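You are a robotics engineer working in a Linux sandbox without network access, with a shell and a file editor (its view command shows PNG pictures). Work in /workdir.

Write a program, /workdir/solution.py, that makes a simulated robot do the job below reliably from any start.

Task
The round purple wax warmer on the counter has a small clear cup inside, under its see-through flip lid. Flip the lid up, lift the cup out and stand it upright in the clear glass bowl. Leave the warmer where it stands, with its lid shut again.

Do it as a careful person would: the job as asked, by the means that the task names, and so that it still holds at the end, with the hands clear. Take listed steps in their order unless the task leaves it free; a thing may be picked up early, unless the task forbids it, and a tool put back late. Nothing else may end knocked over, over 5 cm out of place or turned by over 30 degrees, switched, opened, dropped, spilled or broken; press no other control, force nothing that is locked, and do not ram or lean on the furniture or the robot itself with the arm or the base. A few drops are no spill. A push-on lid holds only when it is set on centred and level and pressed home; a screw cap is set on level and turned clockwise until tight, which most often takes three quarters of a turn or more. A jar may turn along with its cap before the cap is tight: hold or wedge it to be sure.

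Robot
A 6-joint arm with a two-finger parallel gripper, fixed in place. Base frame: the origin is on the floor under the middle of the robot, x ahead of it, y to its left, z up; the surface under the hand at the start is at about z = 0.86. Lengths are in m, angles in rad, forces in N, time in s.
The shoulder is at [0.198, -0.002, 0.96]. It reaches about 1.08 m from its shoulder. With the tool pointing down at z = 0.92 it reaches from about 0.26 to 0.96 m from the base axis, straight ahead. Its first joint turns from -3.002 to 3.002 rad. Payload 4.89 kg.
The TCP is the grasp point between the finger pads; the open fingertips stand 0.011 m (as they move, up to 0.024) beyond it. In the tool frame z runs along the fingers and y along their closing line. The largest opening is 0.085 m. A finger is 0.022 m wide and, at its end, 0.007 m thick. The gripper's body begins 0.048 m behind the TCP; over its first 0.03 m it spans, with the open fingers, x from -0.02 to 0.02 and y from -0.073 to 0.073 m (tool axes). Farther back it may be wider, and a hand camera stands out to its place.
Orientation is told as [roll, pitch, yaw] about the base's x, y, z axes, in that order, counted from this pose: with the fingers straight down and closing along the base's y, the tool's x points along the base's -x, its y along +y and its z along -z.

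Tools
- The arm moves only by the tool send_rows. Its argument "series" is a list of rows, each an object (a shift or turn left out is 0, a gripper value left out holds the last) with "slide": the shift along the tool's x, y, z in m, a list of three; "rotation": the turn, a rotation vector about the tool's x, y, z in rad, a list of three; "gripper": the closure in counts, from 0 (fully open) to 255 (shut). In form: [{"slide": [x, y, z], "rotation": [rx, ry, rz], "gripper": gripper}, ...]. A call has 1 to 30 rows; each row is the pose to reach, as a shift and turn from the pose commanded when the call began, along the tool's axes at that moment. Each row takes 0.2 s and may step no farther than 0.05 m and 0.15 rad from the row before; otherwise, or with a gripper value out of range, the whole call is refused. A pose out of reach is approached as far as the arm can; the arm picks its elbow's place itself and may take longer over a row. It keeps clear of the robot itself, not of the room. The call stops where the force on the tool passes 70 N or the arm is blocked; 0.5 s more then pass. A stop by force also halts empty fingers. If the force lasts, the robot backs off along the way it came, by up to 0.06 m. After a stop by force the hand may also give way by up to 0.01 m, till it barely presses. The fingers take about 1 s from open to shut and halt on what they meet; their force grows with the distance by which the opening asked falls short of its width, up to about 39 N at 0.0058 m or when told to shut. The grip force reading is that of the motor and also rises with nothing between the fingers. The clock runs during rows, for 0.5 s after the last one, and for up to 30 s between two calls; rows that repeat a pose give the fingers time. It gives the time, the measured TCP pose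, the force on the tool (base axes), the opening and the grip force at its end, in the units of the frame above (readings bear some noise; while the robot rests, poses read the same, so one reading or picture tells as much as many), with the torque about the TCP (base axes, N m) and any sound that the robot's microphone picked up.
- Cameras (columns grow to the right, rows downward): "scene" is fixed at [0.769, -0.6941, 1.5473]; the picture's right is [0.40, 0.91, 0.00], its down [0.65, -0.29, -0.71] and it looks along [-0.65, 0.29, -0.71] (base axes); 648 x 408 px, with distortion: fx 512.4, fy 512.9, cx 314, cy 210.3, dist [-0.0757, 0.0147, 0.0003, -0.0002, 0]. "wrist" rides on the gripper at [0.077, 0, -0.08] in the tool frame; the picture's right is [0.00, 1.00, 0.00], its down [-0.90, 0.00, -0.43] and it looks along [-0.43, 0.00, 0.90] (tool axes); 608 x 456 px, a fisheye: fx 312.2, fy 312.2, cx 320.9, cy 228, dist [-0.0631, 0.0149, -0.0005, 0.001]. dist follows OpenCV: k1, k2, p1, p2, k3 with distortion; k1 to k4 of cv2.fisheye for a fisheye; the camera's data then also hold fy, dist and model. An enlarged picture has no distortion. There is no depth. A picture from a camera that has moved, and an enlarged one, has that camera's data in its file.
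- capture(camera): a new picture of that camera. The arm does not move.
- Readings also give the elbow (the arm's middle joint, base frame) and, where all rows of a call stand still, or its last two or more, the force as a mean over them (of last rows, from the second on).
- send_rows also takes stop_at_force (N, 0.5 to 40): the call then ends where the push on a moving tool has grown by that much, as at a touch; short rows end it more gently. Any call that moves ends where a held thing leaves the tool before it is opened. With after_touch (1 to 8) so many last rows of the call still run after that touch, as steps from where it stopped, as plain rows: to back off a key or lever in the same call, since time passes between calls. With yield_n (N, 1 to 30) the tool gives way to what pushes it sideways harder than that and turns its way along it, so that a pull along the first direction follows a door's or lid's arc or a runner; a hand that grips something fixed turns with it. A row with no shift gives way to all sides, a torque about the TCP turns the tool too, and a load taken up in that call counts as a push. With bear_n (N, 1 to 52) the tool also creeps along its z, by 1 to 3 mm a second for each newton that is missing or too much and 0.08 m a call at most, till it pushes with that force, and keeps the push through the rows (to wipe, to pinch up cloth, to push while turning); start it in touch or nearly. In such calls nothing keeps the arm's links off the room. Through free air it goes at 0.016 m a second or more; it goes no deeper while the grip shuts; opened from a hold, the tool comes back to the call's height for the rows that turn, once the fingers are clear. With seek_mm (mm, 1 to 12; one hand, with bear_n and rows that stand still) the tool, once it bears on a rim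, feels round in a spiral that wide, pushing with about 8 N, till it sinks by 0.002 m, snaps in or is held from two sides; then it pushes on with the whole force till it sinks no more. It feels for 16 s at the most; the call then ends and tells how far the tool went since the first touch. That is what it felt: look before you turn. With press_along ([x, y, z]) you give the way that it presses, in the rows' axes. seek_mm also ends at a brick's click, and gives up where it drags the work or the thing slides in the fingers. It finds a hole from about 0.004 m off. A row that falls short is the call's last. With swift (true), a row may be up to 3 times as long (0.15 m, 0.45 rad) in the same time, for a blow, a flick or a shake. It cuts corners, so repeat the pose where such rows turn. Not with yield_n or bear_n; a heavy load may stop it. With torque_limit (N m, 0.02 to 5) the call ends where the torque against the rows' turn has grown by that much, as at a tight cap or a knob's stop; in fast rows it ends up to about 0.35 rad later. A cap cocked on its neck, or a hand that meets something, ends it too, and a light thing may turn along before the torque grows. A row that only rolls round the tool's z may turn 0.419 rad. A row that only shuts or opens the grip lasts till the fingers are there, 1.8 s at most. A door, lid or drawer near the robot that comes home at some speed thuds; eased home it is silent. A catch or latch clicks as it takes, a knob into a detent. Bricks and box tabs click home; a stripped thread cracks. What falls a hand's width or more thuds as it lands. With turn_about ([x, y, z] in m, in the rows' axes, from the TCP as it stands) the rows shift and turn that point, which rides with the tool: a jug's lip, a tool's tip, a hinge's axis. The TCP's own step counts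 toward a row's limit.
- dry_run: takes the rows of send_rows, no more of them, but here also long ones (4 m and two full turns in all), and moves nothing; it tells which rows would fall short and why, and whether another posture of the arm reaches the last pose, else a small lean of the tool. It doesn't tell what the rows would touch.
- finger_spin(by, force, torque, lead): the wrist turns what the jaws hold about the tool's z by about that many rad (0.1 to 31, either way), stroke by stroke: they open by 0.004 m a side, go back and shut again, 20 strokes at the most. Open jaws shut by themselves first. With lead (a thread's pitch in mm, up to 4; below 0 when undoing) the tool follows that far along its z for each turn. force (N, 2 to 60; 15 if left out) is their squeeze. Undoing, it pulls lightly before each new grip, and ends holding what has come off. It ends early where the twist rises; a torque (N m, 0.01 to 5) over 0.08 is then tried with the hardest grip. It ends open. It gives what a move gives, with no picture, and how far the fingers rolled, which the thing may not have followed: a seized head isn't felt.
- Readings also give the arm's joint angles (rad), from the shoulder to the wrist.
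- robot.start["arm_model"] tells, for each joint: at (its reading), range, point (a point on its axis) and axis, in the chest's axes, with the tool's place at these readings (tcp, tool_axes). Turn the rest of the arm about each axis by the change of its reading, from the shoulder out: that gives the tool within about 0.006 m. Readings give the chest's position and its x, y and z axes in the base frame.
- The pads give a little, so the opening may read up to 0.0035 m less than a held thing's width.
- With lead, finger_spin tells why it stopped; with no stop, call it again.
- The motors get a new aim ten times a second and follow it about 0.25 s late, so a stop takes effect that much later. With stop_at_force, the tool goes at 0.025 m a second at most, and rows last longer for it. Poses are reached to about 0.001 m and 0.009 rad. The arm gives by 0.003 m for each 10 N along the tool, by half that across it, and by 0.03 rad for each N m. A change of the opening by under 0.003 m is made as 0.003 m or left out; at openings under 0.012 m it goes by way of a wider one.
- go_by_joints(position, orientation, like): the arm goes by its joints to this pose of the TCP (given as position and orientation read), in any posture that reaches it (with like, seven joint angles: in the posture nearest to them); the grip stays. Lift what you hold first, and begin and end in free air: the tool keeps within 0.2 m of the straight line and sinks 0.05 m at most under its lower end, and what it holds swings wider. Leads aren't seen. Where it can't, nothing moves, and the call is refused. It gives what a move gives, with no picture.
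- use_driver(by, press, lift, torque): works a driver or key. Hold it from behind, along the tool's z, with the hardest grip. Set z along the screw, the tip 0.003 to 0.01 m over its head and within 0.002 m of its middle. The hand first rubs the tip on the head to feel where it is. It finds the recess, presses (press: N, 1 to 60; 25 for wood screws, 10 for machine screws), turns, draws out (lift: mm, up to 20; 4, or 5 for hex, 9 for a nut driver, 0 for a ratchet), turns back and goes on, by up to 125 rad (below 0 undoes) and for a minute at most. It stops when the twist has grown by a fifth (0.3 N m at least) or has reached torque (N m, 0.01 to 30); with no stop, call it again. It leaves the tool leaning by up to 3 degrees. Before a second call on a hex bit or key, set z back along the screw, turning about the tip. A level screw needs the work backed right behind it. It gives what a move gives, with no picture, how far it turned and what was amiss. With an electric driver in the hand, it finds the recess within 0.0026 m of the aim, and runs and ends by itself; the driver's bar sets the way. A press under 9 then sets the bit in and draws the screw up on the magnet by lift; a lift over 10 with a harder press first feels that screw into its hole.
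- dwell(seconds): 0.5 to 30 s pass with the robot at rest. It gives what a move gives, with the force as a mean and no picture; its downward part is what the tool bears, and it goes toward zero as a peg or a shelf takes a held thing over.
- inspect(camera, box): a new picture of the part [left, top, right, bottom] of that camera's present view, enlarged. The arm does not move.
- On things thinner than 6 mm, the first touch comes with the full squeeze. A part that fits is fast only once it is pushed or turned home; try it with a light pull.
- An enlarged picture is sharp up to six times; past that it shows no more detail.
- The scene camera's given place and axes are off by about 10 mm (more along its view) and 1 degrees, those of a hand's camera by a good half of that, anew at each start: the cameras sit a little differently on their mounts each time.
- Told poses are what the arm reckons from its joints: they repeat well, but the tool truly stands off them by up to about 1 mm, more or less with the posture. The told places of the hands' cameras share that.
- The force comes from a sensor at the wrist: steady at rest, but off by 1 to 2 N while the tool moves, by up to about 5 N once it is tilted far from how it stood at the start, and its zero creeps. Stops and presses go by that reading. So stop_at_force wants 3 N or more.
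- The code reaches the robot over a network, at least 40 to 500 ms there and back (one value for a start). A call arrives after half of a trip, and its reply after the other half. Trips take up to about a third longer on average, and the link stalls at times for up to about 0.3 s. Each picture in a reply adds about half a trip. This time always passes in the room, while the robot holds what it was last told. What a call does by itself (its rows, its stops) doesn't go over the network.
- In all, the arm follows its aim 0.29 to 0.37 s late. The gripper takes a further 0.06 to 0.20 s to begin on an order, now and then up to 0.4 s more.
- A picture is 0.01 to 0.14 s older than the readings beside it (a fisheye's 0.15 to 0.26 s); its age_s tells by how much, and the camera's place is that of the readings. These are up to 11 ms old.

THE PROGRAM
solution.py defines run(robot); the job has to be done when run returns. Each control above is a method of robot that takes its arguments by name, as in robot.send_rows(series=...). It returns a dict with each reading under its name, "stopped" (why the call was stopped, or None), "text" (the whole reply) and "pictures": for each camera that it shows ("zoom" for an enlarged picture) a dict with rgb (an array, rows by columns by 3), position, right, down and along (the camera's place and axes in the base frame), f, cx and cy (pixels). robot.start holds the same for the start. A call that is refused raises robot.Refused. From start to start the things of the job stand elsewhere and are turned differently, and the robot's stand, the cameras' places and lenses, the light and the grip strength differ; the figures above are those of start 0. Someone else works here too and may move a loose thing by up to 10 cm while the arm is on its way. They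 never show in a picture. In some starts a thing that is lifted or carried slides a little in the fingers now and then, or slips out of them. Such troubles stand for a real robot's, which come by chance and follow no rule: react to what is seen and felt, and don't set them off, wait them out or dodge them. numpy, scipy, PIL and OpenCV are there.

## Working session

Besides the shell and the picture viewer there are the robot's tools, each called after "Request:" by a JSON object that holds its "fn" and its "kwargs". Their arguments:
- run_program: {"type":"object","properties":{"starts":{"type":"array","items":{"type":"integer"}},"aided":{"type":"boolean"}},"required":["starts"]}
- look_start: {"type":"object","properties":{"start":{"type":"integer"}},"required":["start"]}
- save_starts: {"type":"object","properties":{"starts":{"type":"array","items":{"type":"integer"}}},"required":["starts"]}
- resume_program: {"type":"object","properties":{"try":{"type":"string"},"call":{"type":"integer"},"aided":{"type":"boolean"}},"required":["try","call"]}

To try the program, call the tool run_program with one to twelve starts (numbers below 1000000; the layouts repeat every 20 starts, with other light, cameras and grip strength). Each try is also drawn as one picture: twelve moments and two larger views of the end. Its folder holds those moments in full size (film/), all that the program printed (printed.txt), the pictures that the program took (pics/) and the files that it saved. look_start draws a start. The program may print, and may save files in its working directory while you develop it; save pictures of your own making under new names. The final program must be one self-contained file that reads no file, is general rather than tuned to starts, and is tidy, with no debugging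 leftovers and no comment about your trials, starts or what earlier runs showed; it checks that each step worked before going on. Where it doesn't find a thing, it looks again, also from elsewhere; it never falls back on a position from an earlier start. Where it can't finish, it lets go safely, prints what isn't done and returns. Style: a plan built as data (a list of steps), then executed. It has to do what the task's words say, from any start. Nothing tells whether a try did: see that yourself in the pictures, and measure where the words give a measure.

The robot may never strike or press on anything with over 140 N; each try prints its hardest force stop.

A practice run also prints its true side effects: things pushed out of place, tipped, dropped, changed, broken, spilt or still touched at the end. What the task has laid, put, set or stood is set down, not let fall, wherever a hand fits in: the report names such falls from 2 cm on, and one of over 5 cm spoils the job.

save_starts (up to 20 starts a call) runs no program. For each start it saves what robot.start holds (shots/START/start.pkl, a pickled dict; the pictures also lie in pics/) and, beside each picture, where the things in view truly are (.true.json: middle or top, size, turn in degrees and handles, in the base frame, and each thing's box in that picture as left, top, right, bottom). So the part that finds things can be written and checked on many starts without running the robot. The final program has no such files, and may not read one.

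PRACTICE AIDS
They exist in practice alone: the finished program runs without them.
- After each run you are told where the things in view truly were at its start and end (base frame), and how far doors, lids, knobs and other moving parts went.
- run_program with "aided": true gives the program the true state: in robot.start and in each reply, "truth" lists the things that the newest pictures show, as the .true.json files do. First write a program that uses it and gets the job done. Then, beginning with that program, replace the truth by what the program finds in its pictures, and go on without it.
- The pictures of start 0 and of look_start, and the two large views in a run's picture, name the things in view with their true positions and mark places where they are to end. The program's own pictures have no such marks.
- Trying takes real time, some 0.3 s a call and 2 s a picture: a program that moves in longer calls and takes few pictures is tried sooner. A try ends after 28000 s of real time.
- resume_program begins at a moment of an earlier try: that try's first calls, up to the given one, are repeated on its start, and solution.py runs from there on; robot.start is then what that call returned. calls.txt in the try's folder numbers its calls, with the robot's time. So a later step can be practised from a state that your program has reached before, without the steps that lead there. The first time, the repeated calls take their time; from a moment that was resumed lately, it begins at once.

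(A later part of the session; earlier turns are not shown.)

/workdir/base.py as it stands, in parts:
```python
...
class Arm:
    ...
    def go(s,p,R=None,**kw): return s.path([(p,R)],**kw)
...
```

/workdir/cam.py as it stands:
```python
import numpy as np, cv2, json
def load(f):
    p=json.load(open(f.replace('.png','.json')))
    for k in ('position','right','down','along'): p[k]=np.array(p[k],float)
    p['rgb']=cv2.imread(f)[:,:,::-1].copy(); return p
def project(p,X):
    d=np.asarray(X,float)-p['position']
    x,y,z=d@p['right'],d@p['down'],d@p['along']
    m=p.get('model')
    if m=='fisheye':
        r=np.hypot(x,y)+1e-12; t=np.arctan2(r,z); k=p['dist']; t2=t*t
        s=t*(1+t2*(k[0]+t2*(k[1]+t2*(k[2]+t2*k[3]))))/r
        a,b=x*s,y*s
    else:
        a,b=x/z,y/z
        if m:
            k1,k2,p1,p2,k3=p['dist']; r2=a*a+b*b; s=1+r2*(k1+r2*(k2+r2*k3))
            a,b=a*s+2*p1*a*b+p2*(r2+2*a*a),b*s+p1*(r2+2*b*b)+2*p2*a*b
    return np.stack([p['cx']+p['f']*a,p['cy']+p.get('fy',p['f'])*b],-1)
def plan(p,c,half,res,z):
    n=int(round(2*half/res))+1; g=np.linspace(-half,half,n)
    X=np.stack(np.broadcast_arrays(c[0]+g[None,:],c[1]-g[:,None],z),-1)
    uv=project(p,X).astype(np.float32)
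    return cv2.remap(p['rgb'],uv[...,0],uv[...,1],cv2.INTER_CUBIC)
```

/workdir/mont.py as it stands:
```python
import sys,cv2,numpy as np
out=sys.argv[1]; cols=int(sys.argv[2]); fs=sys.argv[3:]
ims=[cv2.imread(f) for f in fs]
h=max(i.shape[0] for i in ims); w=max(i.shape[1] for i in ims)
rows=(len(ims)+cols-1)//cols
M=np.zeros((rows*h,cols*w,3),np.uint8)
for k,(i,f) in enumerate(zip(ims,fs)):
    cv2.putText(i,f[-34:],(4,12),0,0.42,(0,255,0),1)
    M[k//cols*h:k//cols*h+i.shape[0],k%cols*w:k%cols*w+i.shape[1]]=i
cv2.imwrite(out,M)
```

Request:
{"fn": "run_program", "kwargs": {"starts": [1,2,4,5,6,7,8,9,10,11], "aided": true}}

```text
start 1: the program ran to its end; ended at 75 s after 42 calls; force stops 0; side effects: none; picture: runs/009_start1/film.png
truly, at the start (base frame, m): dose cup middle [0.37, -0.72, 0.934], turned 0.0 degrees; glass blending bowl middle [0.218, -0.488, 0.885], turned 58.0 degrees; wax warmer lid middle [0.37, -0.719, 0.973], turned to -0.0 degrees (shut 0.0, open 105.0); wax puck middle [0.369, -0.498, 0.871], turned -173.0 degrees; wax puck middle [0.353, -0.545, 0.871], turned -173.0 degrees; wax puck dish middle [0.375, -0.52, 0.867], turned -173.0 degrees; wax puck middle [0.404, -0.537, 0.871], turned -173.0 degrees; wax warmer dial middle [0.37, -0.619, 0.888], turned to 0.0 degrees (shut 0.0, open 140.0); wax warmer middle [0.37, -0.714, 0.912], turned -180.0 degrees; facial steamer switch middle [0.14, -0.661, 0.886], turned to -0.0 degrees (shut 0.0, open 44.0); tumbler middle [0.03, -0.49, 0.908], turned 180.0 degrees; facial steamer middle [0.135, -0.74, 0.977], turned -180.0 degrees; towel warmer door middle [0.709, -0.568, 1.019], turned to 0.0 degrees (shut 0.0, open 110.0); facial steamer plug middle [0.29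, -0.911, 1.03], turned -180.0 degrees; wax warmer plug middle [0.36, -0.911, 1.03], turned -180.0 degrees; wax warmer cord middle [0.363, -0.872, 0.906]
truly, at the end (base frame, m): dose cup middle [0.218, -0.488, 0.885], turned 1.0 degrees; glass blending bowl middle [0.218, -0.488, 0.885], turned 58.0 degrees; wax warmer lid middle [0.37, -0.719, 0.973], turned to -0.0 degrees (shut 0.0, open 105.0); wax warmer middle [0.37, -0.714, 0.912], turned -180.0 degrees; wax warmer plug middle [0.36, -0.911, 1.03], turned -180.0 degrees; towel warmer plug middle [0.43, -0.911, 1.03], turned -180.0 degrees; facial steamer plug middle [0.29, -0.911, 1.03], turned -180.0 degrees; wax warmer cord middle [0.363, -0.872, 0.906]; wax warmer dial middle [0.37, -0.619, 0.888], turned to 0.0 degrees (shut 0.0, open 140.0); towel warmer cord middle [0.481, -0.875, 0.894]; facial steamer cord middle [0.231, -0.874, 0.887]; wax puck middle [0.353, -0.545, 0.871], turned -173.0 degrees; wax puck middle [0.404, -0.537, 0.871], turned -173.0 degrees; facial steamer middle [0.135, -0.74, 0.977], turned -180.0 degrees; wax puck dish middle [0.375, -0.52, 0.867], turned -173.0 degrees; facial steamer switch middle [0.14, -0.661, 0.886], turned to -0.0 degrees (shut 0.0, open 44.0)
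truly, parts that move: wax warmer lid turns from 0 (shut) to 105 (open) degrees: -0 at the start, -0 to 102.2 on the way, -0 at the end; wax warmer dial turns from 0 (shut) to 140 (open) degrees: 0 at the start, 0 to 0 on the way, 0 at the end; facial steamer switch turns from 0 (shut) to 44 (open) degrees: -0 at the start, -0 to -0 on the way, -0 at the end; towel warmer door turns from 0 (shut) to 110 (open) degrees: 0 at the start, 0 to 0 on the way, 0 at the end; top left counter drawer slides from 0 (shut) to 359 (open) mm: 0 at the start, 0 to 0 on the way, 0 at the end
lifted 40.7 1.0251 0.0475 21.7 [-0.001  0.    -0.022] 0
front 42.9 1.0241 0.0475 21.7 [ 0.    -0.001 -0.022] 1
over 45.4 1.0248 0.0475 21.8 [-0.     0.    -0.023] 0
over2 47.0 0.9754 0.0475 21.5 [ 0.    -0.    -0.022] 0
set 50.4 0.9075 0.0475 21.2 [ 0.     0.    -0.022] 0
shut 72.1 0.9967 0.0 26.4 [-0.152  0.153 -0.112] 0

start 2: the program ran to its end; ended at 78 s after 42 calls; force stops 0; side effects: none; picture: runs/009_start2/film.png
truly, at the start (base frame, m): dose cup middle [0.47, -0.67, 0.934], turned 0.0 degrees; glass blending bowl middle [0.273, -0.411, 0.885], turned -150.0 degrees; wax warmer lid middle [0.47, -0.669, 0.973], turned to -0.0 degrees (shut 0.0, open 105.0); wax puck middle [0.469, -0.448, 0.871], turned -173.0 degrees; wax puck dish middle [0.475, -0.47, 0.867], turned -173.0 degrees; wax puck middle [0.504, -0.487, 0.871], turned -173.0 degrees; towel warmer door middle [0.809, -0.518, 1.019], turned to 0.0 degrees (shut 0.0, open 110.0); wax puck middle [0.453, -0.495, 0.871], turned -173.0 degrees
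truly, at the end (base frame, m): dose cup middle [0.274, -0.411, 0.885], turned 0.0 degrees; glass blending bowl middle [0.273, -0.411, 0.885], turned -149.0 degrees; wax warmer lid middle [0.47, -0.669, 0.973], turned to -0.0 degrees (shut 0.0, open 105.0); wax warmer middle [0.47, -0.664, 0.912], turned -180.0 degrees; wax warmer plug middle [0.46, -0.861, 1.03], turned -180.0 degrees; towel warmer plug middle [0.53, -0.861, 1.03], turned -180.0 degrees; facial steamer plug middle [0.39, -0.861, 1.03], turned -180.0 degrees; wax warmer cord middle [0.463, -0.822, 0.906]; wax warmer dial middle [0.47, -0.569, 0.888], turned to 0.0 degrees (shut 0.0, open 140.0); towel warmer cord middle [0.581, -0.825, 0.894]; facial steamer cord middle [0.331, -0.824, 0.887]; wax puck middle [0.453, -0.495, 0.871], turned -173.0 degrees; wax puck middle [0.504, -0.487, 0.871], turned -173.0 degrees; facial steamer middle [0.235, -0.69, 0.977], turned -180.0 degrees; wax puck dish middle [0.475, -0.47, 0.867], turned -173.0 degrees; facial steamer switch middle [0.24, -0.611, 0.886], turned to -0.0 degrees (shut 0.0, open 44.0)
truly, parts that move: wax warmer lid turns from 0 (shut) to 105 (open) degrees: -0 at the start, -0 to 101.7 on the way, -0 at the end; towel warmer door turns from 0 (shut) to 110 (open) degrees: 0 at the start, 0 to 0 on the way, 0 at the end; wax warmer dial turns from 0 (shut) to 140 (open) degrees: 0 at the start, 0 to 0 on the way, 0 at the end; facial steamer switch turns from 0 (shut) to 44 (open) degrees: -0 at the start, -0 to -0 on the way, -0 at the end; top left counter drawer slides from 0 (shut) to 359 (open) mm: 0 at the start, 0 to 0 on the way, 0 at the end
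lifted 43.3 1.0247 0.0477 17.2 [ 0.    -0.    -0.022] 0
front 45.7 1.0245 0.0477 17.6 [ 0.     0.    -0.022] 0
over 48.6 1.0242 0.0477 17.2 [ 0.    -0.    -0.021] 0
over2 50.4 0.9757 0.0477 17.1 [ 0.     0.    -0.022] 0
set 54.0 0.9064 0.0477 17.6 [ 0.     0.    -0.021] 0
shut 75.5 0.997 0.0 26.9 [-0.196  0.179 -0.112] 0

start 4: the program ran to its end; ended at 93 s after 42 calls; force stops 0; side effects: none; picture: runs/009_start4/film.png
truly, at the start (base frame, m): dose cup middle [0.42, -0.72, 0.934], turned 0.0 degrees; glass blending bowl middle [0.228, -0.496, 0.885], turned 150.0 degrees; wax warmer lid middle [0.42, -0.719, 0.973], turned to -0.0 degrees (shut 0.0, open 105.0); tumbler middle [0.08, -0.49, 0.908], turned 180.0 degrees; facial steamer switch middle [0.19, -0.661, 0.886], turned to -0.0 degrees (shut 0.0, open 44.0); facial steamer middle [0.185, -0.74, 0.977], turned -180.0 degrees; wax puck middle [0.403, -0.545, 0.871], turned -173.0 degrees; wax puck middle [0.419, -0.498, 0.871], turned -173.0 degrees; wax warmer dial middle [0.42, -0.619, 0.888], turned to 0.0 degrees (shut 0.0, open 140.0); wax puck dish middle [0.425, -0.52, 0.867], turned -173.0 degrees; wax puck middle [0.454, -0.537, 0.871], turned -173.0 degrees; makeup sponge middle [-0.04, -0.47, 0.882]; wax warmer middle [0.42, -0.714, 0.912], turned -180.0 degrees; brush drying rack middle [-0.06, -0.65, 0.932], turned 180.0 degrees; makeup sponge middle [-0.09, -0.47, 0.882]; facial steamer plug middle [0.34, -0.911, 1.03], turned -180.0 degrees
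truly, at the end (base frame, m): dose cup middle [0.231, -0.495, 0.885], turned 3.0 degrees; glass blending bowl middle [0.228, -0.496, 0.885], turned 150.0 degrees; wax warmer lid middle [0.42, -0.719, 0.973], turned to -0.0 degrees (shut 0.0, open 105.0); wax warmer middle [0.42, -0.714, 0.912], turned -180.0 degrees; wax warmer plug middle [0.41, -0.911, 1.03], turned -180.0 degrees; towel warmer plug middle [0.48, -0.911, 1.03], turned -180.0 degrees; facial steamer plug middle [0.34, -0.911, 1.03], turned -180.0 degrees; wax warmer cord middle [0.413, -0.872, 0.906]; wax warmer dial middle [0.42, -0.619, 0.888], turned to 0.0 degrees (shut 0.0, open 140.0); towel warmer cord middle [0.531, -0.875, 0.894]; facial steamer cord middle [0.281, -0.874, 0.887]; wax puck middle [0.403, -0.545, 0.871], turned -173.0 degrees; wax puck middle [0.454, -0.537, 0.871], turned -173.0 degrees; facial steamer middle [0.185, -0.74, 0.977], turned -180.0 degrees; wax puck dish middle [0.425, -0.52, 0.867], turned -173.0 degrees; facial steamer switch middle [0.19, -0.661, 0.886], turned to -0.0 degrees (shut 0.0, open 44.0)
truly, parts that move: wax warmer lid turns from 0 (shut) to 105 (open) degrees: -0 at the start, -0 to 101.9 on the way, -0 at the end; facial steamer switch turns from 0 (shut) to 44 (open) degrees: -0 at the start, -0 to -0 on the way, -0 at the end; wax warmer dial turns from 0 (shut) to 140 (open) degrees: 0 at the start, 0 to 0 on the way, 0 at the end; towel warmer door turns from 0 (shut) to 110 (open) degrees: 0 at the start, 0 to 0 on the way, 0 at the end; top left counter drawer slides from 0 (shut) to 359 (open) mm: 0 at the start, 0 to 0 on the way, 0 at the end
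lifted 50.5 1.0247 0.0475 19.5 [ 0.001 -0.    -0.022] 0
front 53.8 1.025 0.0472 19.0 [ 0.001  0.001 -0.02 ] 4
over 57.4 1.0248 0.0472 18.6 [ 0.002  0.001 -0.021] 4
over2 60.0 0.9748 0.0472 19.0 [ 0.001  0.    -0.02 ] 4
set 64.8 0.9062 0.0472 18.7 [ 0.002  0.001 -0.02 ] 4
shut 89.1 0.9975 0.0 11.6 [-0.189  0.145 -0.113] 0

start 5: the program ran to its end; ended at 76 s after 42 calls; force stops 0; side effects: none; picture: runs/009_start5/film.png
truly, at the start (base frame, m): dose cup middle [0.47, -0.72, 0.934], turned 0.0 degrees; glass blending bowl middle [0.31, -0.486, 0.885], turned 62.0 degrees; wax warmer lid middle [0.47, -0.719, 0.973], turned to -0.0 degrees (shut 0.0, open 105.0); wax puck middle [0.469, -0.498, 0.871], turned -173.0 degrees; wax puck middle [0.453, -0.545, 0.871], turned -173.0 degrees; tumbler middle [0.13, -0.49, 0.908], turned 180.0 degrees; wax puck dish middle [0.475, -0.52, 0.867], turned -173.0 degrees; wax puck middle [0.504, -0.537, 0.871], turned -173.0 degrees; wax warmer dial middle [0.47, -0.619, 0.888], turned to 0.0 degrees (shut 0.0, open 140.0); facial steamer switch middle [0.24, -0.661, 0.886], turned to -0.0 degrees (shut 0.0, open 44.0); facial steamer middle [0.235, -0.74, 0.977], turned -180.0 degrees; wax warmer middle [0.47, -0.714, 0.912], turned -180.0 degrees; makeup sponge middle [0.01, -0.47, 0.882]
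truly, at the end (base frame, m): dose cup middle [0.31, -0.486, 0.885], turned 1.0 degrees; glass blending bowl middle [0.31, -0.486, 0.885], turned 62.0 degrees; wax warmer lid middle [0.47, -0.719, 0.973], turned to -0.0 degrees (shut 0.0, open 105.0); wax warmer middle [0.47, -0.714, 0.912], turned -180.0 degrees; wax warmer plug middle [0.46, -0.911, 1.03], turned -180.0 degrees; towel warmer plug middle [0.53, -0.911, 1.03], turned -180.0 degrees; facial steamer plug middle [0.39, -0.911, 1.03], turned -180.0 degrees; wax warmer cord middle [0.463, -0.872, 0.906]; wax warmer dial middle [0.47, -0.619, 0.888], turned to 0.0 degrees (shut 0.0, open 140.0); towel warmer cord middle [0.581, -0.875, 0.894]; facial steamer cord middle [0.331, -0.874, 0.887]; wax puck middle [0.453, -0.545, 0.871], turned -173.0 degrees; wax puck middle [0.504, -0.537, 0.871], turned -173.0 degrees; facial steamer middle [0.235, -0.74, 0.977], turned -180.0 degrees; wax puck dish middle [0.475, -0.52, 0.867], turned -173.0 degrees; facial steamer switch middle [0.24, -0.661, 0.886], turned to -0.0 degrees (shut 0.0, open 44.0)
truly, parts that move: wax warmer lid turns from 0 (shut) to 105 (open) degrees: -0 at the start, -0 to 102.1 on the way, -0 at the end; wax warmer dial turns from 0 (shut) to 140 (open) degrees: 0 at the start, 0 to 0 on the way, 0 at the end; facial steamer switch turns from 0 (shut) to 44 (open) degrees: -0 at the start, -0 to -0 on the way, -0 at the end; towel warmer door turns from 0 (shut) to 110 (open) degrees: 0 at the start, 0 to 0 on the way, 0 at the end; top left counter drawer slides from 0 (shut) to 359 (open) mm: 0 at the start, 0 to 0 on the way, 0 at the end
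lifted 41.6 1.0252 0.0476 17.3 [ 0.    -0.    -0.021] 0
front 44.0 1.0249 0.0476 17.2 [-0.    -0.001 -0.022] 0
over 46.6 1.0239 0.0476 17.3 [ 0.001 -0.001 -0.022] 0
over2 48.4 0.9757 0.0476 17.4 [-0.     0.    -0.022] 0
set 51.9 0.9063 0.0476 17.0 [-0.    -0.    -0.021] 0
shut 73.3 0.9976 0.0 17.9 [-0.16   0.154 -0.113] 0

start 6: the program ran to its end; ended at 75 s after 42 calls; force stops 0; side effects: none; picture: runs/009_start6/film.png
truly, at the start (base frame, m): dose cup middle [0.47, -0.72, 0.934], turned 0.0 degrees; glass blending bowl middle [0.272, -0.472, 0.885], turned 176.0 degrees; wax warmer lid middle [0.47, -0.719, 0.973], turned to -0.0 degrees (shut 0.0, open 105.0)
truly, at the end (base frame, m): dose cup middle [0.27, -0.471, 0.885], turned -6.0 degrees; glass blending bowl middle [0.272, -0.472, 0.885], turned 176.0 degrees; wax warmer lid middle [0.47, -0.719, 0.973], turned to -0.0 degrees (shut 0.0, open 105.0); wax warmer middle [0.47, -0.714, 0.912], turned -180.0 degrees; wax warmer plug middle [0.46, -0.911, 1.03], turned -180.0 degrees; towel warmer plug middle [0.53, -0.911, 1.03], turned -180.0 degrees; facial steamer plug middle [0.39, -0.911, 1.03], turned -180.0 degrees; wax warmer dial middle [0.47, -0.619, 0.888], turned to 0.0 degrees (shut 0.0, open 140.0); wax warmer cord middle [0.463, -0.872, 0.906]; towel warmer cord middle [0.581, -0.875, 0.894]; facial steamer cord middle [0.331, -0.874, 0.887]; wax puck middle [0.453, -0.545, 0.871], turned -173.0 degrees; wax puck middle [0.504, -0.537, 0.871], turned -173.0 degrees; facial steamer middle [0.235, -0.74, 0.977], turned -180.0 degrees; wax puck dish middle [0.475, -0.52, 0.867], turned -173.0 degrees; facial steamer switch middle [0.24, -0.661, 0.886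], turned to -0.0 degrees (shut 0.0, open 44.0)
truly, parts that move: wax warmer lid turns from 0 (shut) to 105 (open) degrees: -0 at the start, -0 to 101.5 on the way, -0 at the end; wax warmer dial turns from 0 (shut) to 140 (open) degrees: 0 at the start, 0 to 0 on the way, 0 at the end; facial steamer switch turns from 0 (shut) to 44 (open) degrees: -0 at the start, -0 to -0 on the way, -0 at the end; towel warmer door turns from 0 (shut) to 110 (open) degrees: 0 at the start, 0 to 0 on the way, 0 at the end; top left counter drawer slides from 0 (shut) to 359 (open) mm: 0 at the start, 0 to 0 on the way, 0 at the end
lifted 41.2 1.0244 0.0472 20.5 [-0.001  0.001 -0.02 ] 4
front 43.5 1.0247 0.0472 21.0 [-0.001  0.001 -0.021] 3
over 46.4 1.0248 0.0472 20.5 [-0.002  0.001 -0.021] 3
over2 48.1 0.9756 0.0472 20.2 [-0.001  0.001 -0.021] 3
set 51.6 0.9063 0.0472 20.4 [-0.001  0.001 -0.02 ] 3
shut 72.5 0.997 0.0 26.2 [-0.2    0.17  -0.112] 0

start 7: the program ran to its end; ended at 77 s after 42 calls; force stops 0; side effects: none; picture: runs/009_start7/film.png
truly, at the start (base frame, m): dose cup middle [0.42, -0.72, 0.934], turned 0.0 degrees; glass blending bowl middle [0.219, -0.531, 0.885], turned -62.0 degrees; wax warmer lid middle [0.42, -0.719, 0.973], turned to -0.0 degrees (shut 0.0, open 105.0); tumbler middle [0.08, -0.49, 0.908], turned 180.0 degrees; makeup sponge middle [-0.04, -0.47, 0.882]; makeup sponge middle [-0.09, -0.47, 0.882]; brush drying rack middle [-0.06, -0.65, 0.932], turned 180.0 degrees; facial steamer switch middle [0.19, -0.661, 0.886], turned to -0.0 degrees (shut 0.0, open 44.0); facial steamer middle [0.185, -0.74, 0.977], turned -180.0 degrees; powder brush middle [-0.22, -0.48, 0.867], turned -90.0 degrees; foundation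 brush middle [-0.22, -0.44, 0.866], turned -90.0 degrees; hair dryer middle [-0.308, -0.65, 0.978], turned 180.0 degrees; hair dryer switch middle [-0.32, -0.623, 0.974], turned to -0.0 degrees (shut 0.0, open 44.0); wax puck middle [0.403, -0.545, 0.871], turned -173.0 degrees; wax puck middle [0.419, -0.498, 0.871], turned -173.0 degrees; wax puck dish middle [0.425, -0.52, 0.867], turned -173.0 degrees
truly, at the end (base frame, m): dose cup middle [0.221, -0.53, 0.885], turned 3.0 degrees; glass blending bowl middle [0.219, -0.531, 0.885], turned -62.0 degrees; wax warmer lid middle [0.42, -0.719, 0.973], turned to -0.0 degrees (shut 0.0, open 105.0); wax warmer middle [0.42, -0.714, 0.912], turned -180.0 degrees; wax warmer plug middle [0.41, -0.911, 1.03], turned -180.0 degrees; towel warmer plug middle [0.48, -0.911, 1.03], turned -180.0 degrees; facial steamer plug middle [0.34, -0.911, 1.03], turned -180.0 degrees; wax warmer cord middle [0.413, -0.872, 0.906]; wax warmer dial middle [0.42, -0.619, 0.888], turned to 0.0 degrees (shut 0.0, open 140.0); towel warmer cord middle [0.531, -0.875, 0.894]; facial steamer cord middle [0.281, -0.874, 0.887]; wax puck middle [0.403, -0.545, 0.871], turned -173.0 degrees; wax puck middle [0.454, -0.537, 0.871], turned -173.0 degrees; facial steamer middle [0.185, -0.74, 0.977], turned -180.0 degrees; wax puck dish middle [0.425, -0.52, 0.867], turned -173.0 degrees; facial steamer switch middle [0.19, -0.661, 0.886], turned to -0.0 degrees (shut 0.0, open 44.0)
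truly, parts that move: wax warmer lid turns from 0 (shut) to 105 (open) degrees: -0 at the start, -0 to 102.2 on the way, -0 at the end; facial steamer switch turns from 0 (shut) to 44 (open) degrees: -0 at the start, -0 to -0 on the way, -0 at the end; hair dryer switch turns from 0 (shut) to 44 (open) degrees: -0 at the start, -0 to -0 on the way, -0 at the end; wax warmer dial turns from 0 (shut) to 140 (open) degrees: 0 at the start, 0 to 0 on the way, 0 at the end; towel warmer door turns from 0 (shut) to 110 (open) degrees: 0 at the start, 0 to 0 on the way, 0 at the end
lifted 42.7 1.0247 0.0472 24.1 [-0.     0.001 -0.021] 4
front 45.1 1.0243 0.0472 23.5 [ 0.     0.001 -0.02 ] 5
over 48.2 1.0258 0.0472 23.9 [ 0.     0.001 -0.021] 4
over2 50.0 0.9749 0.0472 23.7 [ 0.     0.002 -0.021] 4
set 53.6 0.907 0.0472 23.4 [ 0.001  0.001 -0.021] 4
shut 74.7 0.9965 0.0 31.5 [-0.199  0.111 -0.112] 0

start 8: the program ran to its end; ended at 82 s after 42 calls; force stops 0; side effects: none; picture: runs/009_start8/film.png
truly, at the start (base frame, m): dose cup middle [0.42, -0.67, 0.934], turned 0.0 degrees; glass blending bowl middle [0.287, -0.464, 0.885], turned -177.0 degrees; wax warmer lid middle [0.42, -0.669, 0.973], turned to -0.0 degrees (shut 0.0, open 105.0); wax puck middle [0.419, -0.448, 0.871], turned -173.0 degrees; wax puck dish middle [0.425, -0.47, 0.867], turned -173.0 degrees; wax puck middle [0.454, -0.487, 0.871], turned -173.0 degrees; towel warmer door middle [0.759, -0.518, 1.019], turned to 0.0 degrees (shut 0.0, open 110.0); wax puck middle [0.403, -0.495, 0.871], turned -173.0 degrees
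truly, at the end (base frame, m): dose cup middle [0.286, -0.463, 0.885], turned 0.0 degrees; glass blending bowl middle [0.287, -0.464, 0.885], turned -177.0 degrees; wax warmer lid middle [0.42, -0.669, 0.973], turned to -0.0 degrees (shut 0.0, open 105.0); wax warmer middle [0.42, -0.664, 0.912], turned -180.0 degrees; wax warmer plug middle [0.41, -0.861, 1.03], turned -180.0 degrees; towel warmer plug middle [0.48, -0.861, 1.03], turned -180.0 degrees; facial steamer plug middle [0.34, -0.861, 1.03], turned -180.0 degrees; wax warmer cord middle [0.413, -0.822, 0.906]; wax warmer dial middle [0.42, -0.569, 0.888], turned to 0.0 degrees (shut 0.0, open 140.0); towel warmer cord middle [0.531, -0.825, 0.894]; facial steamer cord middle [0.281, -0.824, 0.887]; wax puck middle [0.403, -0.495, 0.871], turned -173.0 degrees; wax puck middle [0.454, -0.487, 0.871], turned -173.0 degrees; facial steamer middle [0.185, -0.69, 0.977], turned -180.0 degrees; wax puck dish middle [0.425, -0.47, 0.867], turned -173.0 degrees; facial steamer switch middle [0.19, -0.611, 0.886], turned to -0.0 degrees (shut 0.0, open 44.0)
truly, parts that move: wax warmer lid turns from 0 (shut) to 105 (open) degrees: -0 at the start, -0 to 102 on the way, -0 at the end; towel warmer door turns from 0 (shut) to 110 (open) degrees: 0 at the start, 0 to 0 on the way, 0 at the end; wax warmer dial turns from 0 (shut) to 140 (open) degrees: 0 at the start, 0 to 0 on the way, 0 at the end; facial steamer switch turns from 0 (shut) to 44 (open) degrees: -0 at the start, -0 to -0 on the way, -0 at the end
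lifted 45.5 1.0247 0.0475 19.9 [-0.001 -0.    -0.023] 0
front 48.2 1.0248 0.0475 19.8 [-0.001  0.    -0.023] 0
over 50.8 1.0255 0.0475 20.3 [-0.002 -0.    -0.023] 0
over2 53.1 0.9748 0.0475 19.6 [-0.001 -0.    -0.023] 0
set 57.1 0.9078 0.0475 19.9 [-0.001  0.001 -0.023] 0
shut 79.2 0.9969 0.0 25.2 [-0.134  0.127 -0.112] 0

start 9: the program crashed; ended at 11 s after 12 calls; force stops 0; side effects: none; picture: runs/009_start9/film.png
truly, at the start (base frame, m): dose cup middle [0.42, -0.72, 0.934], turned 0.0 degrees; glass blending bowl middle [0.204, -0.578, 0.885], turned -107.0 degrees; wax warmer lid middle [0.42, -0.719, 0.973], turned to -0.0 degrees (shut 0.0, open 105.0); hair dryer middle [-0.308, -0.65, 0.978], turned 180.0 degrees; nail polish bottle middle [-0.154, -0.976, 1.218], turned -179.0 degrees; nail polish bottle middle [-0.301, -0.961, 1.218], turned -175.0 degrees; nail polish cap middle [-0.154, -0.976, 1.253], turned -179.0 degrees; hair dryer cord middle [-0.293, -0.835, 0.874]; brush drying rack middle [-0.06, -0.65, 0.932], turned 180.0 degrees; hair dryer stand middle [-0.32, -0.65, 0.897], turned 180.0 degrees; nail polish bottle middle [-0.001, -0.972, 1.218], turned 179.0 degrees; nail polish cap middle [-0.001, -0.972, 1.253], turned 179.0 degrees; hair dryer plug middle [-0.52, -0.911, 1.03], turned -180.0 degrees; powder brush middle [-0.22, -0.48, 0.867], turned -90.0 degrees; makeup sponge middle [-0.09, -0.47, 0.882]; foundation brush middle [-0.22, -0.44, 0.866], turned -90.0 degrees
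truly, at the end (base frame, m): dose cup middle [0.42, -0.72, 0.934], turned 0.0 degrees; glass blending bowl middle [0.204, -0.578, 0.885], turned -107.0 degrees; wax warmer lid middle [0.42, -0.719, 0.973], turned to -0.0 degrees (shut 0.0, open 105.0); hair dryer middle [-0.308, -0.65, 0.978], turned 180.0 degrees; nail polish bottle middle [-0.154, -0.976, 1.218], turned -179.0 degrees; nail polish cap middle [-0.154, -0.976, 1.253], turned -179.0 degrees; nail polish bottle middle [-0.301, -0.961, 1.218], turned -175.0 degrees; brush drying rack middle [-0.06, -0.65, 0.932], turned 180.0 degrees; nail polish bottle middle [-0.001, -0.972, 1.218], turned 179.0 degrees; nail polish cap middle [-0.001, -0.972, 1.253], turned 179.0 degrees; hair dryer cord middle [-0.293, -0.835, 0.874]; hair dryer stand middle [-0.32, -0.65, 0.897], turned 180.0 degrees; powder brush middle [-0.22, -0.48, 0.867], turned -90.0 degrees; makeup sponge middle [-0.09, -0.47, 0.882]; nail polish bottle middle [0.125, -0.975, 1.218], turned 179.0 degrees; nail polish cap middle [0.125, -0.975, 1.253], turned 179.0 degrees
truly, parts that move: wax warmer lid turns from 0 (shut) to 105 (open) degrees: -0 at the start, -0 to -0 on the way, -0 at the end
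Traceback (most recent call last):
  File "solution.py", line 71, in run
    try: job(a,robot)
         ~~~^^^^^^^^^
  File "solution.py", line 92, in job
    a.path([(arc(d,0.143)-hook,R) for d in np.linspace(0,102,26)]); a.show('open')
    ~~~~~~^^^^^^^^^^^^^^^^^^^^^^^^^^^^^^^^^^^^^^^^^^^^^^^^^^^^^^^^
  File "solution.py", line 52, in path
    s.last=s.r.send_rows(series=rows,**kw); s.note(s.last)
           ~~~~~~~~~~~~~^^^^^^^^^^^^^^^^^^
Refused: row 1 steps farther than a row can; nothing moved

start 10: the program crashed; ended at 8 s after 12 calls; force stops 0; side effects: none; picture: runs/009_start10/film.png
truly, at the start (base frame, m): dose cup middle [0.37, -0.67, 0.934], turned 0.0 degrees; glass blending bowl middle [0.147, -0.484, 0.885], turned 81.0 degrees; wax warmer lid middle [0.37, -0.669, 0.973], turned to -0.0 degrees (shut 0.0, open 105.0); nail polish bottle middle [-0.204, -0.926, 1.218], turned -179.0 degrees; hair dryer middle [-0.358, -0.6, 0.978], turned 180.0 degrees; hair dryer switch middle [-0.37, -0.573, 0.974], turned to -0.0 degrees (shut 0.0, open 44.0); hair dryer cord middle [-0.343, -0.785, 0.874]; nail polish bottle middle [-0.051, -0.922, 1.218], turned 179.0 degrees; brush drying rack middle [-0.11, -0.6, 0.932], turned 180.0 degrees; nail polish cap middle [-0.051, -0.922, 1.253], turned 179.0 degrees; hair dryer stand middle [-0.37, -0.6, 0.897], turned 180.0 degrees; nail polish bottle middle [0.075, -0.925, 1.218], turned 179.0 degrees; hair dryer plug middle [-0.57, -0.861, 1.03], turned -180.0 degrees; nail polish cap middle [0.075, -0.925, 1.253], turned 179.0 degrees; powder brush middle [-0.27, -0.43, 0.867], turned -90.0 degrees; facial steamer middle [0.135, -0.69, 0.977], turned -180.0 degrees
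truly, at the end (base frame, m): dose cup middle [0.37, -0.67, 0.934], turned 0.0 degrees; glass blending bowl middle [0.147, -0.484, 0.885], turned 81.0 degrees; wax warmer lid middle [0.37, -0.669, 0.973], turned to -0.0 degrees (shut 0.0, open 105.0); nail polish bottle middle [-0.204, -0.926, 1.218], turned -179.0 degrees; hair dryer middle [-0.358, -0.6, 0.978], turned 180.0 degrees; nail polish bottle middle [-0.051, -0.922, 1.218], turned 179.0 degrees; nail polish cap middle [-0.051, -0.922, 1.253], turned 179.0 degrees; hair dryer switch middle [-0.37, -0.573, 0.974], turned to -0.0 degrees (shut 0.0, open 44.0); brush drying rack middle [-0.11, -0.6, 0.932], turned 180.0 degrees; hair dryer cord middle [-0.343, -0.785, 0.874]; hair dryer stand middle [-0.37, -0.6, 0.897], turned 180.0 degrees; nail polish bottle middle [0.075, -0.925, 1.218], turned 179.0 degrees; nail polish cap middle [0.075, -0.925, 1.253], turned 179.0 degrees; hair dryer plug middle [-0.57, -0.861, 1.03], turned -180.0 degrees; facial steamer middle [0.135, -0.69, 0.977], turned -180.0 degrees; powder brush middle [-0.27, -0.43, 0.867], turned -90.0 degrees
truly, parts that move: wax warmer lid turns from 0 (shut) to 105 (open) degrees: -0 at the start, -0 to -0 on the way, -0 at the end; hair dryer switch turns from 0 (shut) to 44 (open) degrees: -0 at the start, -0 to -0 on the way, -0 at the end
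Traceback (most recent call last):
  File "solution.py", line 71, in run
    try: job(a,robot)
         ~~~^^^^^^^^^
  File "solution.py", line 92, in job
    a.path([(arc(d,0.143)-hook,R) for d in np.linspace(0,102,26)]); a.show('open')
    ~~~~~~^^^^^^^^^^^^^^^^^^^^^^^^^^^^^^^^^^^^^^^^^^^^^^^^^^^^^^^^
  File "solution.py", line 52, in path
    s.last=s.r.send_rows(series=rows,**kw); s.note(s.last)
           ~~~~~~~~~~~~~^^^^^^^^^^^^^^^^^^
Refused: row 1 steps farther than a row can; nothing moved

start 11: the program crashed; ended at 11 s after 12 calls; force stops 0; side effects: none; picture: runs/009_start11/film.png
truly, at the start (base frame, m): dose cup middle [0.42, -0.72, 0.934], turned 0.0 degrees; glass blending bowl middle [0.234, -0.457, 0.885], turned -65.0 degrees; wax warmer lid middle [0.42, -0.719, 0.973], turned to -0.0 degrees (shut 0.0, open 105.0); hair dryer middle [-0.308, -0.65, 0.978], turned 180.0 degrees; nail polish bottle middle [-0.154, -0.976, 1.218], turned -179.0 degrees; nail polish bottle middle [-0.301, -0.961, 1.218], turned -175.0 degrees; hair dryer cord middle [-0.293, -0.835, 0.874]; nail polish cap middle [-0.154, -0.976, 1.253], turned -179.0 degrees; nail polish cap middle [-0.301, -0.961, 1.253], turned -175.0 degrees; brush drying rack middle [-0.06, -0.65, 0.932], turned 180.0 degrees; hair dryer stand middle [-0.32, -0.65, 0.897], turned 180.0 degrees; nail polish bottle middle [-0.001, -0.972, 1.218], turned 179.0 degrees; nail polish cap middle [-0.001, -0.972, 1.253], turned 179.0 degrees; hair dryer plug middle [-0.52, -0.911, 1.03], turned -180.0 degrees; powder brush middle [-0.22, -0.48, 0.867], turned -90.0 degrees; makeup sponge middle [-0.09, -0.47, 0.882]
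truly, at the end (base frame, m): dose cup middle [0.42, -0.72, 0.934], turned 0.0 degrees; glass blending bowl middle [0.234, -0.457, 0.885], turned -65.0 degrees; wax warmer lid middle [0.42, -0.719, 0.973], turned to -0.0 degrees (shut 0.0, open 105.0); hair dryer middle [-0.308, -0.65, 0.978], turned 180.0 degrees; nail polish bottle middle [-0.154, -0.976, 1.218], turned -179.0 degrees; nail polish cap middle [-0.154, -0.976, 1.253], turned -179.0 degrees; nail polish bottle middle [-0.301, -0.961, 1.218], turned -175.0 degrees; nail polish cap middle [-0.301, -0.961, 1.253], turned -175.0 degrees; brush drying rack middle [-0.06, -0.65, 0.932], turned 180.0 degrees; nail polish bottle middle [-0.001, -0.972, 1.218], turned 179.0 degrees; nail polish cap middle [-0.001, -0.972, 1.253], turned 179.0 degrees; hair dryer cord middle [-0.293, -0.835, 0.874]; hair dryer stand middle [-0.32, -0.65, 0.897], turned 180.0 degrees; powder brush middle [-0.22, -0.48, 0.867], turned -90.0 degrees; makeup sponge middle [-0.09, -0.47, 0.882]; nail polish bottle middle [0.125, -0.975, 1.218], turned 179.0 degrees
truly, parts that move: wax warmer lid turns from 0 (shut) to 105 (open) degrees: -0 at the start, -0 to -0 on the way, -0 at the end
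Traceback (most recent call last):
  File "solution.py", line 71, in run
    try: job(a,robot)
         ~~~^^^^^^^^^
  File "solution.py", line 92, in job
    a.path([(arc(d,0.143)-hook,R) for d in np.linspace(0,102,26)]); a.show('open')
    ~~~~~~^^^^^^^^^^^^^^^^^^^^^^^^^^^^^^^^^^^^^^^^^^^^^^^^^^^^^^^^
  File "solution.py", line 52, in path
    s.last=s.r.send_rows(series=rows,**kw); s.note(s.last)
           ~~~~~~~~~~~~~^^^^^^^^^^^^^^^^^^
Refused: row 1 steps farther than a row can; nothing moved
```

```bash
cd /workdir; cat runs/009_start9/calls.txt | tr '\n' ';'; python3 - <<'E'
import pickle
for e in pickle.load(open('runs/009_start9/log.pkl','rb')): print(e['tag'],e['p'],e['R'][:,0].round(2))
s=pickle.load(open('shots/9/start.pkl','rb')); print(s['text'])
E
cat > e2.py <<'E'
def run(robot):
    a=Arm(robot)
    r=a.go(a.p+[0,0,0.035]); print(r['text'])
    rows=[dict(slide=[-0.5,0.2,0],rotation=[0,0,1.57])]
    print(robot.dry_run(series=rows)['text'])
    r=a.go(a.p+[0.2,0.1,0]); print(r['text'])
E
cat base.py e2.py > solution.py
```

```text
1 1.2 s send_rows;2 1.5 s capture;3 2.7 s send_rows;4 3.0 s capture;5 4.3 s send_rows;6 4.7 s capture;7 5.9 s send_rows;8 6.2 s capture;9 8.1 s send_rows;10 9.2 s send_rows;11 10.4 s send_rows;survey [-0.1747 -0.7365  1.1501] [-1.    0.08  0.  ]
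warmer [-0.173  -0.7363  1.1501] [-1.    0.08  0.  ]
warmer [-0.1731 -0.7363  1.15  ] [-1.    0.08  0.  ]
warmer [-0.1731 -0.7363  1.15  ] [-1.    0.08  0.  ]
clock: 0.0
position: [-0.2016, -0.7492, 1.1169]
orientation: [0.0, 0.0, 0.0]
force: [0.0, 0.0, 0.0]
wrist_torque: [0.0, 0.0, 0.0]
opening: 0.0852
finger_force: 0.1
joint angles: [-2.077, 0.796, 0.0, 0.513, 1.309, 1.571, -2.077]
elbow: [-0.0809, -0.2689, 1.257]
chest position: [0.0, -0.0001, 0.9599]
chest axes: [[1.0, 0.0, 0.0], [0.0, 1.0, 0.0], [0.0, 0.0, 1.0]]
```

Request:
{"fn": "run_program", "kwargs": {"starts": [9], "aided": true}}

```text
start 9: the program ran to its end; ended at 3 s after 3 calls; force stops 0; side effects: none; picture: runs/010_start9/film.png
truly, at the start (base frame, m): dose cup middle [0.42, -0.72, 0.934], turned 0.0 degrees; glass blending bowl middle [0.204, -0.578, 0.885], turned -107.0 degrees; wax warmer lid middle [0.42, -0.719, 0.973], turned to -0.0 degrees (shut 0.0, open 105.0); hair dryer middle [-0.308, -0.65, 0.978], turned 180.0 degrees; nail polish bottle middle [-0.154, -0.976, 1.218], turned -179.0 degrees; nail polish bottle middle [-0.301, -0.961, 1.218], turned -175.0 degrees; nail polish cap middle [-0.154, -0.976, 1.253], turned -179.0 degrees; hair dryer cord middle [-0.293, -0.835, 0.874]; brush drying rack middle [-0.06, -0.65, 0.932], turned 180.0 degrees; hair dryer stand middle [-0.32, -0.65, 0.897], turned 180.0 degrees; nail polish bottle middle [-0.001, -0.972, 1.218], turned 179.0 degrees; nail polish cap middle [-0.001, -0.972, 1.253], turned 179.0 degrees; hair dryer plug middle [-0.52, -0.911, 1.03], turned -180.0 degrees; powder brush middle [-0.22, -0.48, 0.867], turned -90.0 degrees; makeup sponge middle [-0.09, -0.47, 0.882]; foundation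 brush middle [-0.22, -0.44, 0.866], turned -90.0 degrees
truly, at the end (base frame, m): dose cup middle [0.42, -0.72, 0.934], turned 0.0 degrees; glass blending bowl middle [0.204, -0.578, 0.885], turned -107.0 degrees; wax warmer lid middle [0.42, -0.719, 0.973], turned to -0.0 degrees (shut 0.0, open 105.0); hair dryer middle [-0.308, -0.65, 0.978], turned 180.0 degrees; nail polish bottle middle [-0.154, -0.976, 1.218], turned -179.0 degrees; nail polish cap middle [-0.154, -0.976, 1.253], turned -179.0 degrees; nail polish bottle middle [-0.301, -0.961, 1.218], turned -175.0 degrees; brush drying rack middle [-0.06, -0.65, 0.932], turned 180.0 degrees; nail polish bottle middle [-0.001, -0.972, 1.218], turned 179.0 degrees; nail polish cap middle [-0.001, -0.972, 1.253], turned 179.0 degrees; hair dryer cord middle [-0.293, -0.835, 0.874]; hair dryer stand middle [-0.32, -0.65, 0.897], turned 180.0 degrees; powder brush middle [-0.22, -0.48, 0.867], turned -90.0 degrees; nail polish bottle middle [0.125, -0.975, 1.218], turned 179.0 degrees; makeup sponge middle [-0.09, -0.47, 0.882]; nail polish cap middle [0.125, -0.975, 1.253], turned 179.0 degrees
truly, parts that move: wax warmer lid turns from 0 (shut) to 105 (open) degrees: -0 at the start, -0 to -0 on the way, -0 at the end
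clock: 1.0
position: [-0.2013, -0.7492, 1.1519]
orientation: [0.0, 0.0, 0.0]
force: [0.5, 0.5, 0.0]
wrist_torque: [-0.06, 0.08, -0.01]
opening: 0.0852
finger_force: 0.1
joint angles: [-2.077, 0.862, 0.0, 0.297, 1.159, 1.571, -2.077]
elbow: [-0.09, -0.286, 1.2369]
joints allow a turn about the tool's z of: [5.061, -0.873]
chest position: [0.0, -0.0001, 0.9599]
chest axes: [[1.0, 0.0, 0.0], [0.0, 1.0, 0.0], [0.0, 0.0, 1.0]]
would fall short: row 1 (row 1: the arm would meet the robot's body; short by 0.503 m and 1.466 rad; another posture of the arm reaches the last pose)
clock: 2.5
position: [-0.1754, -0.736, 1.1519]
orientation: [0.0, 0.0, 0.0]
force: [0.1, 0.1, 0.9]
wrist_torque: [-0.01, 0.01, 0.01]
opening: 0.0852
finger_force: 0.1
joint angles: [-2.054, 0.747, 0.0, 0.506, 1.253, 1.571, -2.054]
elbow: [-0.068, -0.2589, 1.2721]
out of reach, approached as far as the arm can: row 1 (row 1: the arm would meet the robot's body; short by 0.008 m and 0.0 rad)
joints allow a turn about the tool's z of: [5.061, -0.873]
chest position: [0.0001, -0.0, 0.9599]
chest axes: [[1.0, 0.0, -0.0001], [0.0, 1.0, -0.0001], [0.0001, 0.0001, 1.0]]
```

```bash
cd /workdir; python3 - <<'E'
from cam import *
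import pickle
def ray(p,u,v):
    r=p['right']*(u-p['cx'])/p['f']+p['down']*(v-p['cy'])/p['f']+p['along']; return r/np.linalg.norm(r)
def tri(obs):
    A=np.zeros((3,3));b=np.zeros(3)
    for i,u,v in obs:
        p=load(f'shots/{i}/pics/000_scene.png'); d=ray(p,u,v); P=np.eye(3)-np.outer(d,d); A+=P;b+=P@p['position']
    return np.linalg.solve(A,b)
print('post foot',tri([(0,372,147),(6,68,315),(7,532,198),(8,42,355),(16,497,233)]))
E
ls runs/010_start9/film; python3 mont.py m.png 3 runs/010_start9/film/11*.png shots/9/pics/000_scene.png shots/17/pics/000_scene.png
```

```text
post foot [-0.04541419 -0.18483858  0.81290066]
00_0s.png
01_0s.png
02_0s.png
03_0s.png
04_0s.png
05_0s.png
06_3s.png
07_3s.png
08_3s.png
09_3s.png
10_3s.png
11_3s.png
```

View /workdir/m.png

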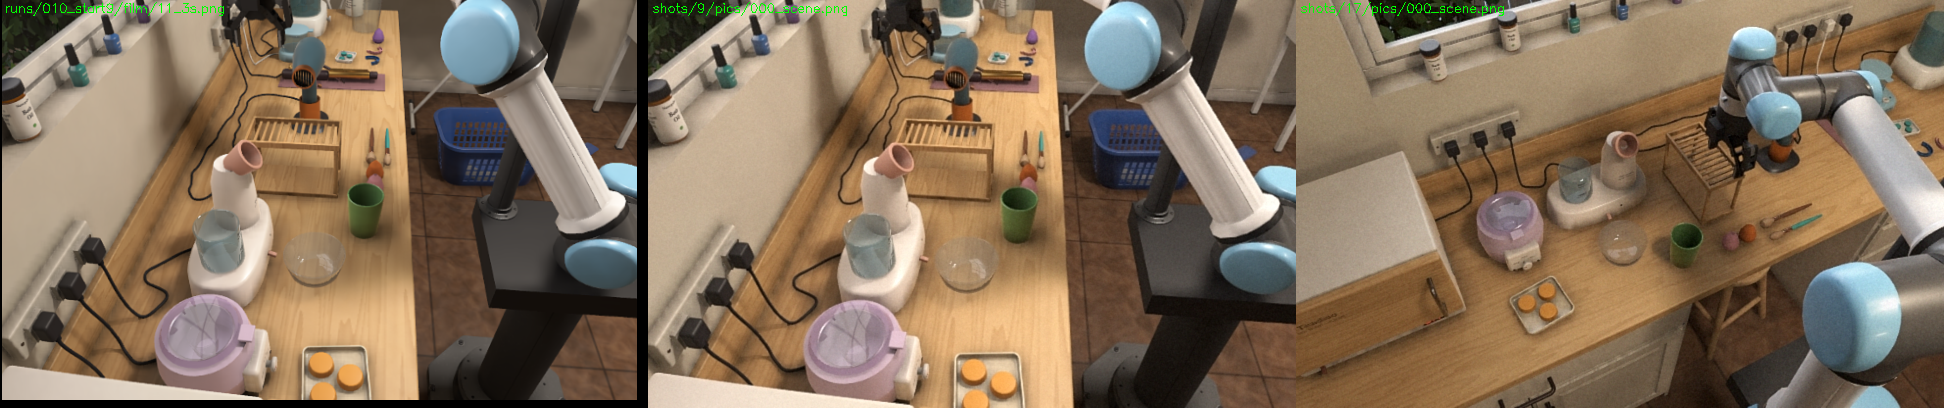

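```bash
cd /workdir; cat > data.py <<'E'
import pickle,glob,json,numpy as np
def logs():
    for f in sorted(glob.glob('runs/*/log.pkl')):
        L=pickle.load(open(f,'rb'))
        if len(L)>8: yield f.split('/')[1],L
def tr(e,name):
    for t in e['truth'] or []:
        if t['name']==name: return np.array(t['centre'])
def starts():
    for d in sorted(glob.glob('shots/*'),key=lambda s:int(s[6:])):
        T={}
        for c in ('scene','wrist'):
            for t in json.load(open(f'{d}/pics/000_{c}.true.json'))['things']: T[t['name']]=np.array(t['centre'])
        yield d[6:],pickle.load(open(d+'/start.pkl','rb')),T
E
python3 - <<'E'
from cam import *; from data import *
def ch(p,X):
    uv=project(p,np.array(X)).astype(np.float32)
    v=cv2.remap(cv2.GaussianBlur(p['rgb'],(0,0),1).astype(np.float32),uv[None,:,0],uv[None,:,1],1)[0]+4
    m=np.median(v,0); return '%3d %5.2f %5.2f'%(m[1],np.median(np.log(v[:,0]/v[:,1])),np.median(np.log(v[:,2]/v[:,1])))
t=np.linspace(0,6.28,40); ring=lambda C,r,z: np.stack([C[0]+r*np.cos(t),C[1]+r*np.sin(t),0*t+z],1)
for n,L in logs():
    e=[e for e in L if e['tag']=='open'][0]; C=tr(e,'dose cup'); p=e['pic']
    b=[e for e in L if e['tag']=='survey'][0]; B=tr(b,'glass blending bowl')
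    print(n,'rim',ch(p,ring(C,.06,.965)),'| well',ch(p,ring(C,.036,.965)),'| wood',ch(p,ring(C,.09,.96)),'| panel',ch(p,ring(C+[0,.083,0],.002,.925)),'| bowl',ch(b['pic'],ring(B,.05,.911)),'| round',ch(b['pic'],ring(B,.066,.911)))
for n,s,T in starts():
    p=s['pictures']['scene']; print(n,ch(p,ring(T['dose cup'],.058,.965)),'w',ch(p,ring(T['glass blending bowl'],.08,.86)),end=' | ')
E
```

```text
008_start0 rim 150  0.12  0.09 | well  83 -0.01  0.02 | wood  99  0.22 -0.29 | panel 179  0.06 -0.03 | bowl 144  0.13 -0.20 | round 143  0.20 -0.32
008_start3 rim 159  0.15  0.01 | well 128  0.01 -0.00 | wood  99  0.27 -0.44 | panel 211  0.04 -0.07 | bowl 156  0.17 -0.25 | round 154  0.23 -0.38
009_start1 rim 184  0.15  0.06 | well 223  0.01 -0.00 | wood 129  0.24 -0.31 | panel 174  0.10 -0.10 | bowl 191  0.17 -0.23 | round 193  0.18 -0.27
009_start2 rim 172  0.16  0.08 | well 156  0.06 -0.01 | wood 102  0.26 -0.35 | panel 160  0.10 -0.07 | bowl 179  0.19 -0.23 | round 190  0.21 -0.31
009_start4 rim 153  0.14  0.03 | well 131  0.03 -0.06 | wood  95  0.27 -0.40 | panel 167  0.08 -0.12 | bowl 182  0.17 -0.28 | round 197  0.21 -0.36
009_start5 rim 183  0.14  0.07 | well 188  0.02  0.00 | wood 124  0.26 -0.34 | panel 122  0.14 -0.13 | bowl 171  0.18 -0.24 | round 191  0.21 -0.30
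009_start6 rim 132  0.14  0.05 | well 129 -0.02  0.01 | wood  85  0.26 -0.35 | panel 145  0.09 -0.10 | bowl 123  0.16 -0.26 | round 125  0.22 -0.36
009_start7 rim 167  0.15 -0.00 | well 131 -0.02 -0.02 | wood 123  0.26 -0.39 | panel 224  0.09 -0.12 | bowl 154  0.19 -0.32 | round 150  0.24 -0.41
009_start8 rim 163  0.17  0.06 | well 107  0.04 -0.00 | wood 111  0.28 -0.38 | panel 217  0.09 -0.09 | bowl 158  0.18 -0.22 | round 155  0.25 -0.35
0 125  0.17  0.11 w 133  0.19 -0.26 | 1 172  0.17  0.11 w 187  0.21 -0.34 | 2 174  0.12  0.12 w 216  0.13 -0.30 | 3 155  0.24  0.03 w 205  0.20 -0.28 | 4 125  0.15  0.03 w 147  0.23 -0.39 | 5 169  0.12  0.03 w 167  0.21 -0.35 | 6 123  0.17  0.03 w 145  0.21 -0.37 | 7 151  0.16  0.04 w 137  0.24 -0.38 | 8 149  0.16  0.08 w 178  0.23 -0.35 | 9 141  0.18  0.03 w 148  0.24 -0.36 | 10 118  0.22  0.03 w 120  0.24 -0.35 | 11 163  0.12  0.10 w 173  0.16 -0.28 | 12 155  0.12  0.03 w 119  0.23 -0.28 | 13 121  0.18 -0.08 w 118  0.29 -0.39 | 14 164  0.12  0.05 w 165  0.18 -0.31 | 15 164  0.14  0.06 w 164  0.22 -0.33 | 16 117  0.16 -0.05 w 117  0.25 -0.43 | 17 111  0.20  0.04 w 124  0.26 -0.42 | 18 157  0.13  0.00 w 183  0.21 -0.35 | 19 160  0.15  0.09 w 169  0.21 -0.34 | 
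```

Request:
{"fn": "save_starts", "kwargs": {"starts": [20,21,22,23,24,25,26,27,28,29,30,31,32,33,34,35,36,37,38,39]}}

```text
shots/20: start.pkl, pics/000_scene.true.json, pics/000_wrist.true.json
shots/21: start.pkl, pics/000_scene.true.json, pics/000_wrist.true.json
shots/22: start.pkl, pics/000_scene.true.json, pics/000_wrist.true.json
shots/23: start.pkl, pics/000_scene.true.json, pics/000_wrist.true.json
shots/24: start.pkl, pics/000_scene.true.json, pics/000_wrist.true.json
shots/25: start.pkl, pics/000_scene.true.json, pics/000_wrist.true.json
shots/26: start.pkl, pics/000_scene.true.json, pics/000_wrist.true.json
shots/27: start.pkl, pics/000_scene.true.json, pics/000_wrist.true.json
shots/28: start.pkl, pics/000_scene.true.json, pics/000_wrist.true.json
shots/29: start.pkl, pics/000_scene.true.json, pics/000_wrist.true.json
shots/30: start.pkl, pics/000_scene.true.json, pics/000_wrist.true.json
shots/31: start.pkl, pics/000_scene.true.json, pics/000_wrist.true.json
shots/32: start.pkl, pics/000_scene.true.json, pics/000_wrist.true.json
shots/33: start.pkl, pics/000_scene.true.json, pics/000_wrist.true.json
shots/34: start.pkl, pics/000_scene.true.json, pics/000_wrist.true.json
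shots/35: start.pkl, pics/000_scene.true.json, pics/000_wrist.true.json
shots/36: start.pkl, pics/000_scene.true.json, pics/000_wrist.true.json
shots/37: start.pkl, pics/000_scene.true.json, pics/000_wrist.true.json
shots/38: start.pkl, pics/000_scene.true.json, pics/000_wrist.true.json
shots/39: start.pkl, pics/000_scene.true.json, pics/000_wrist.true.json
```

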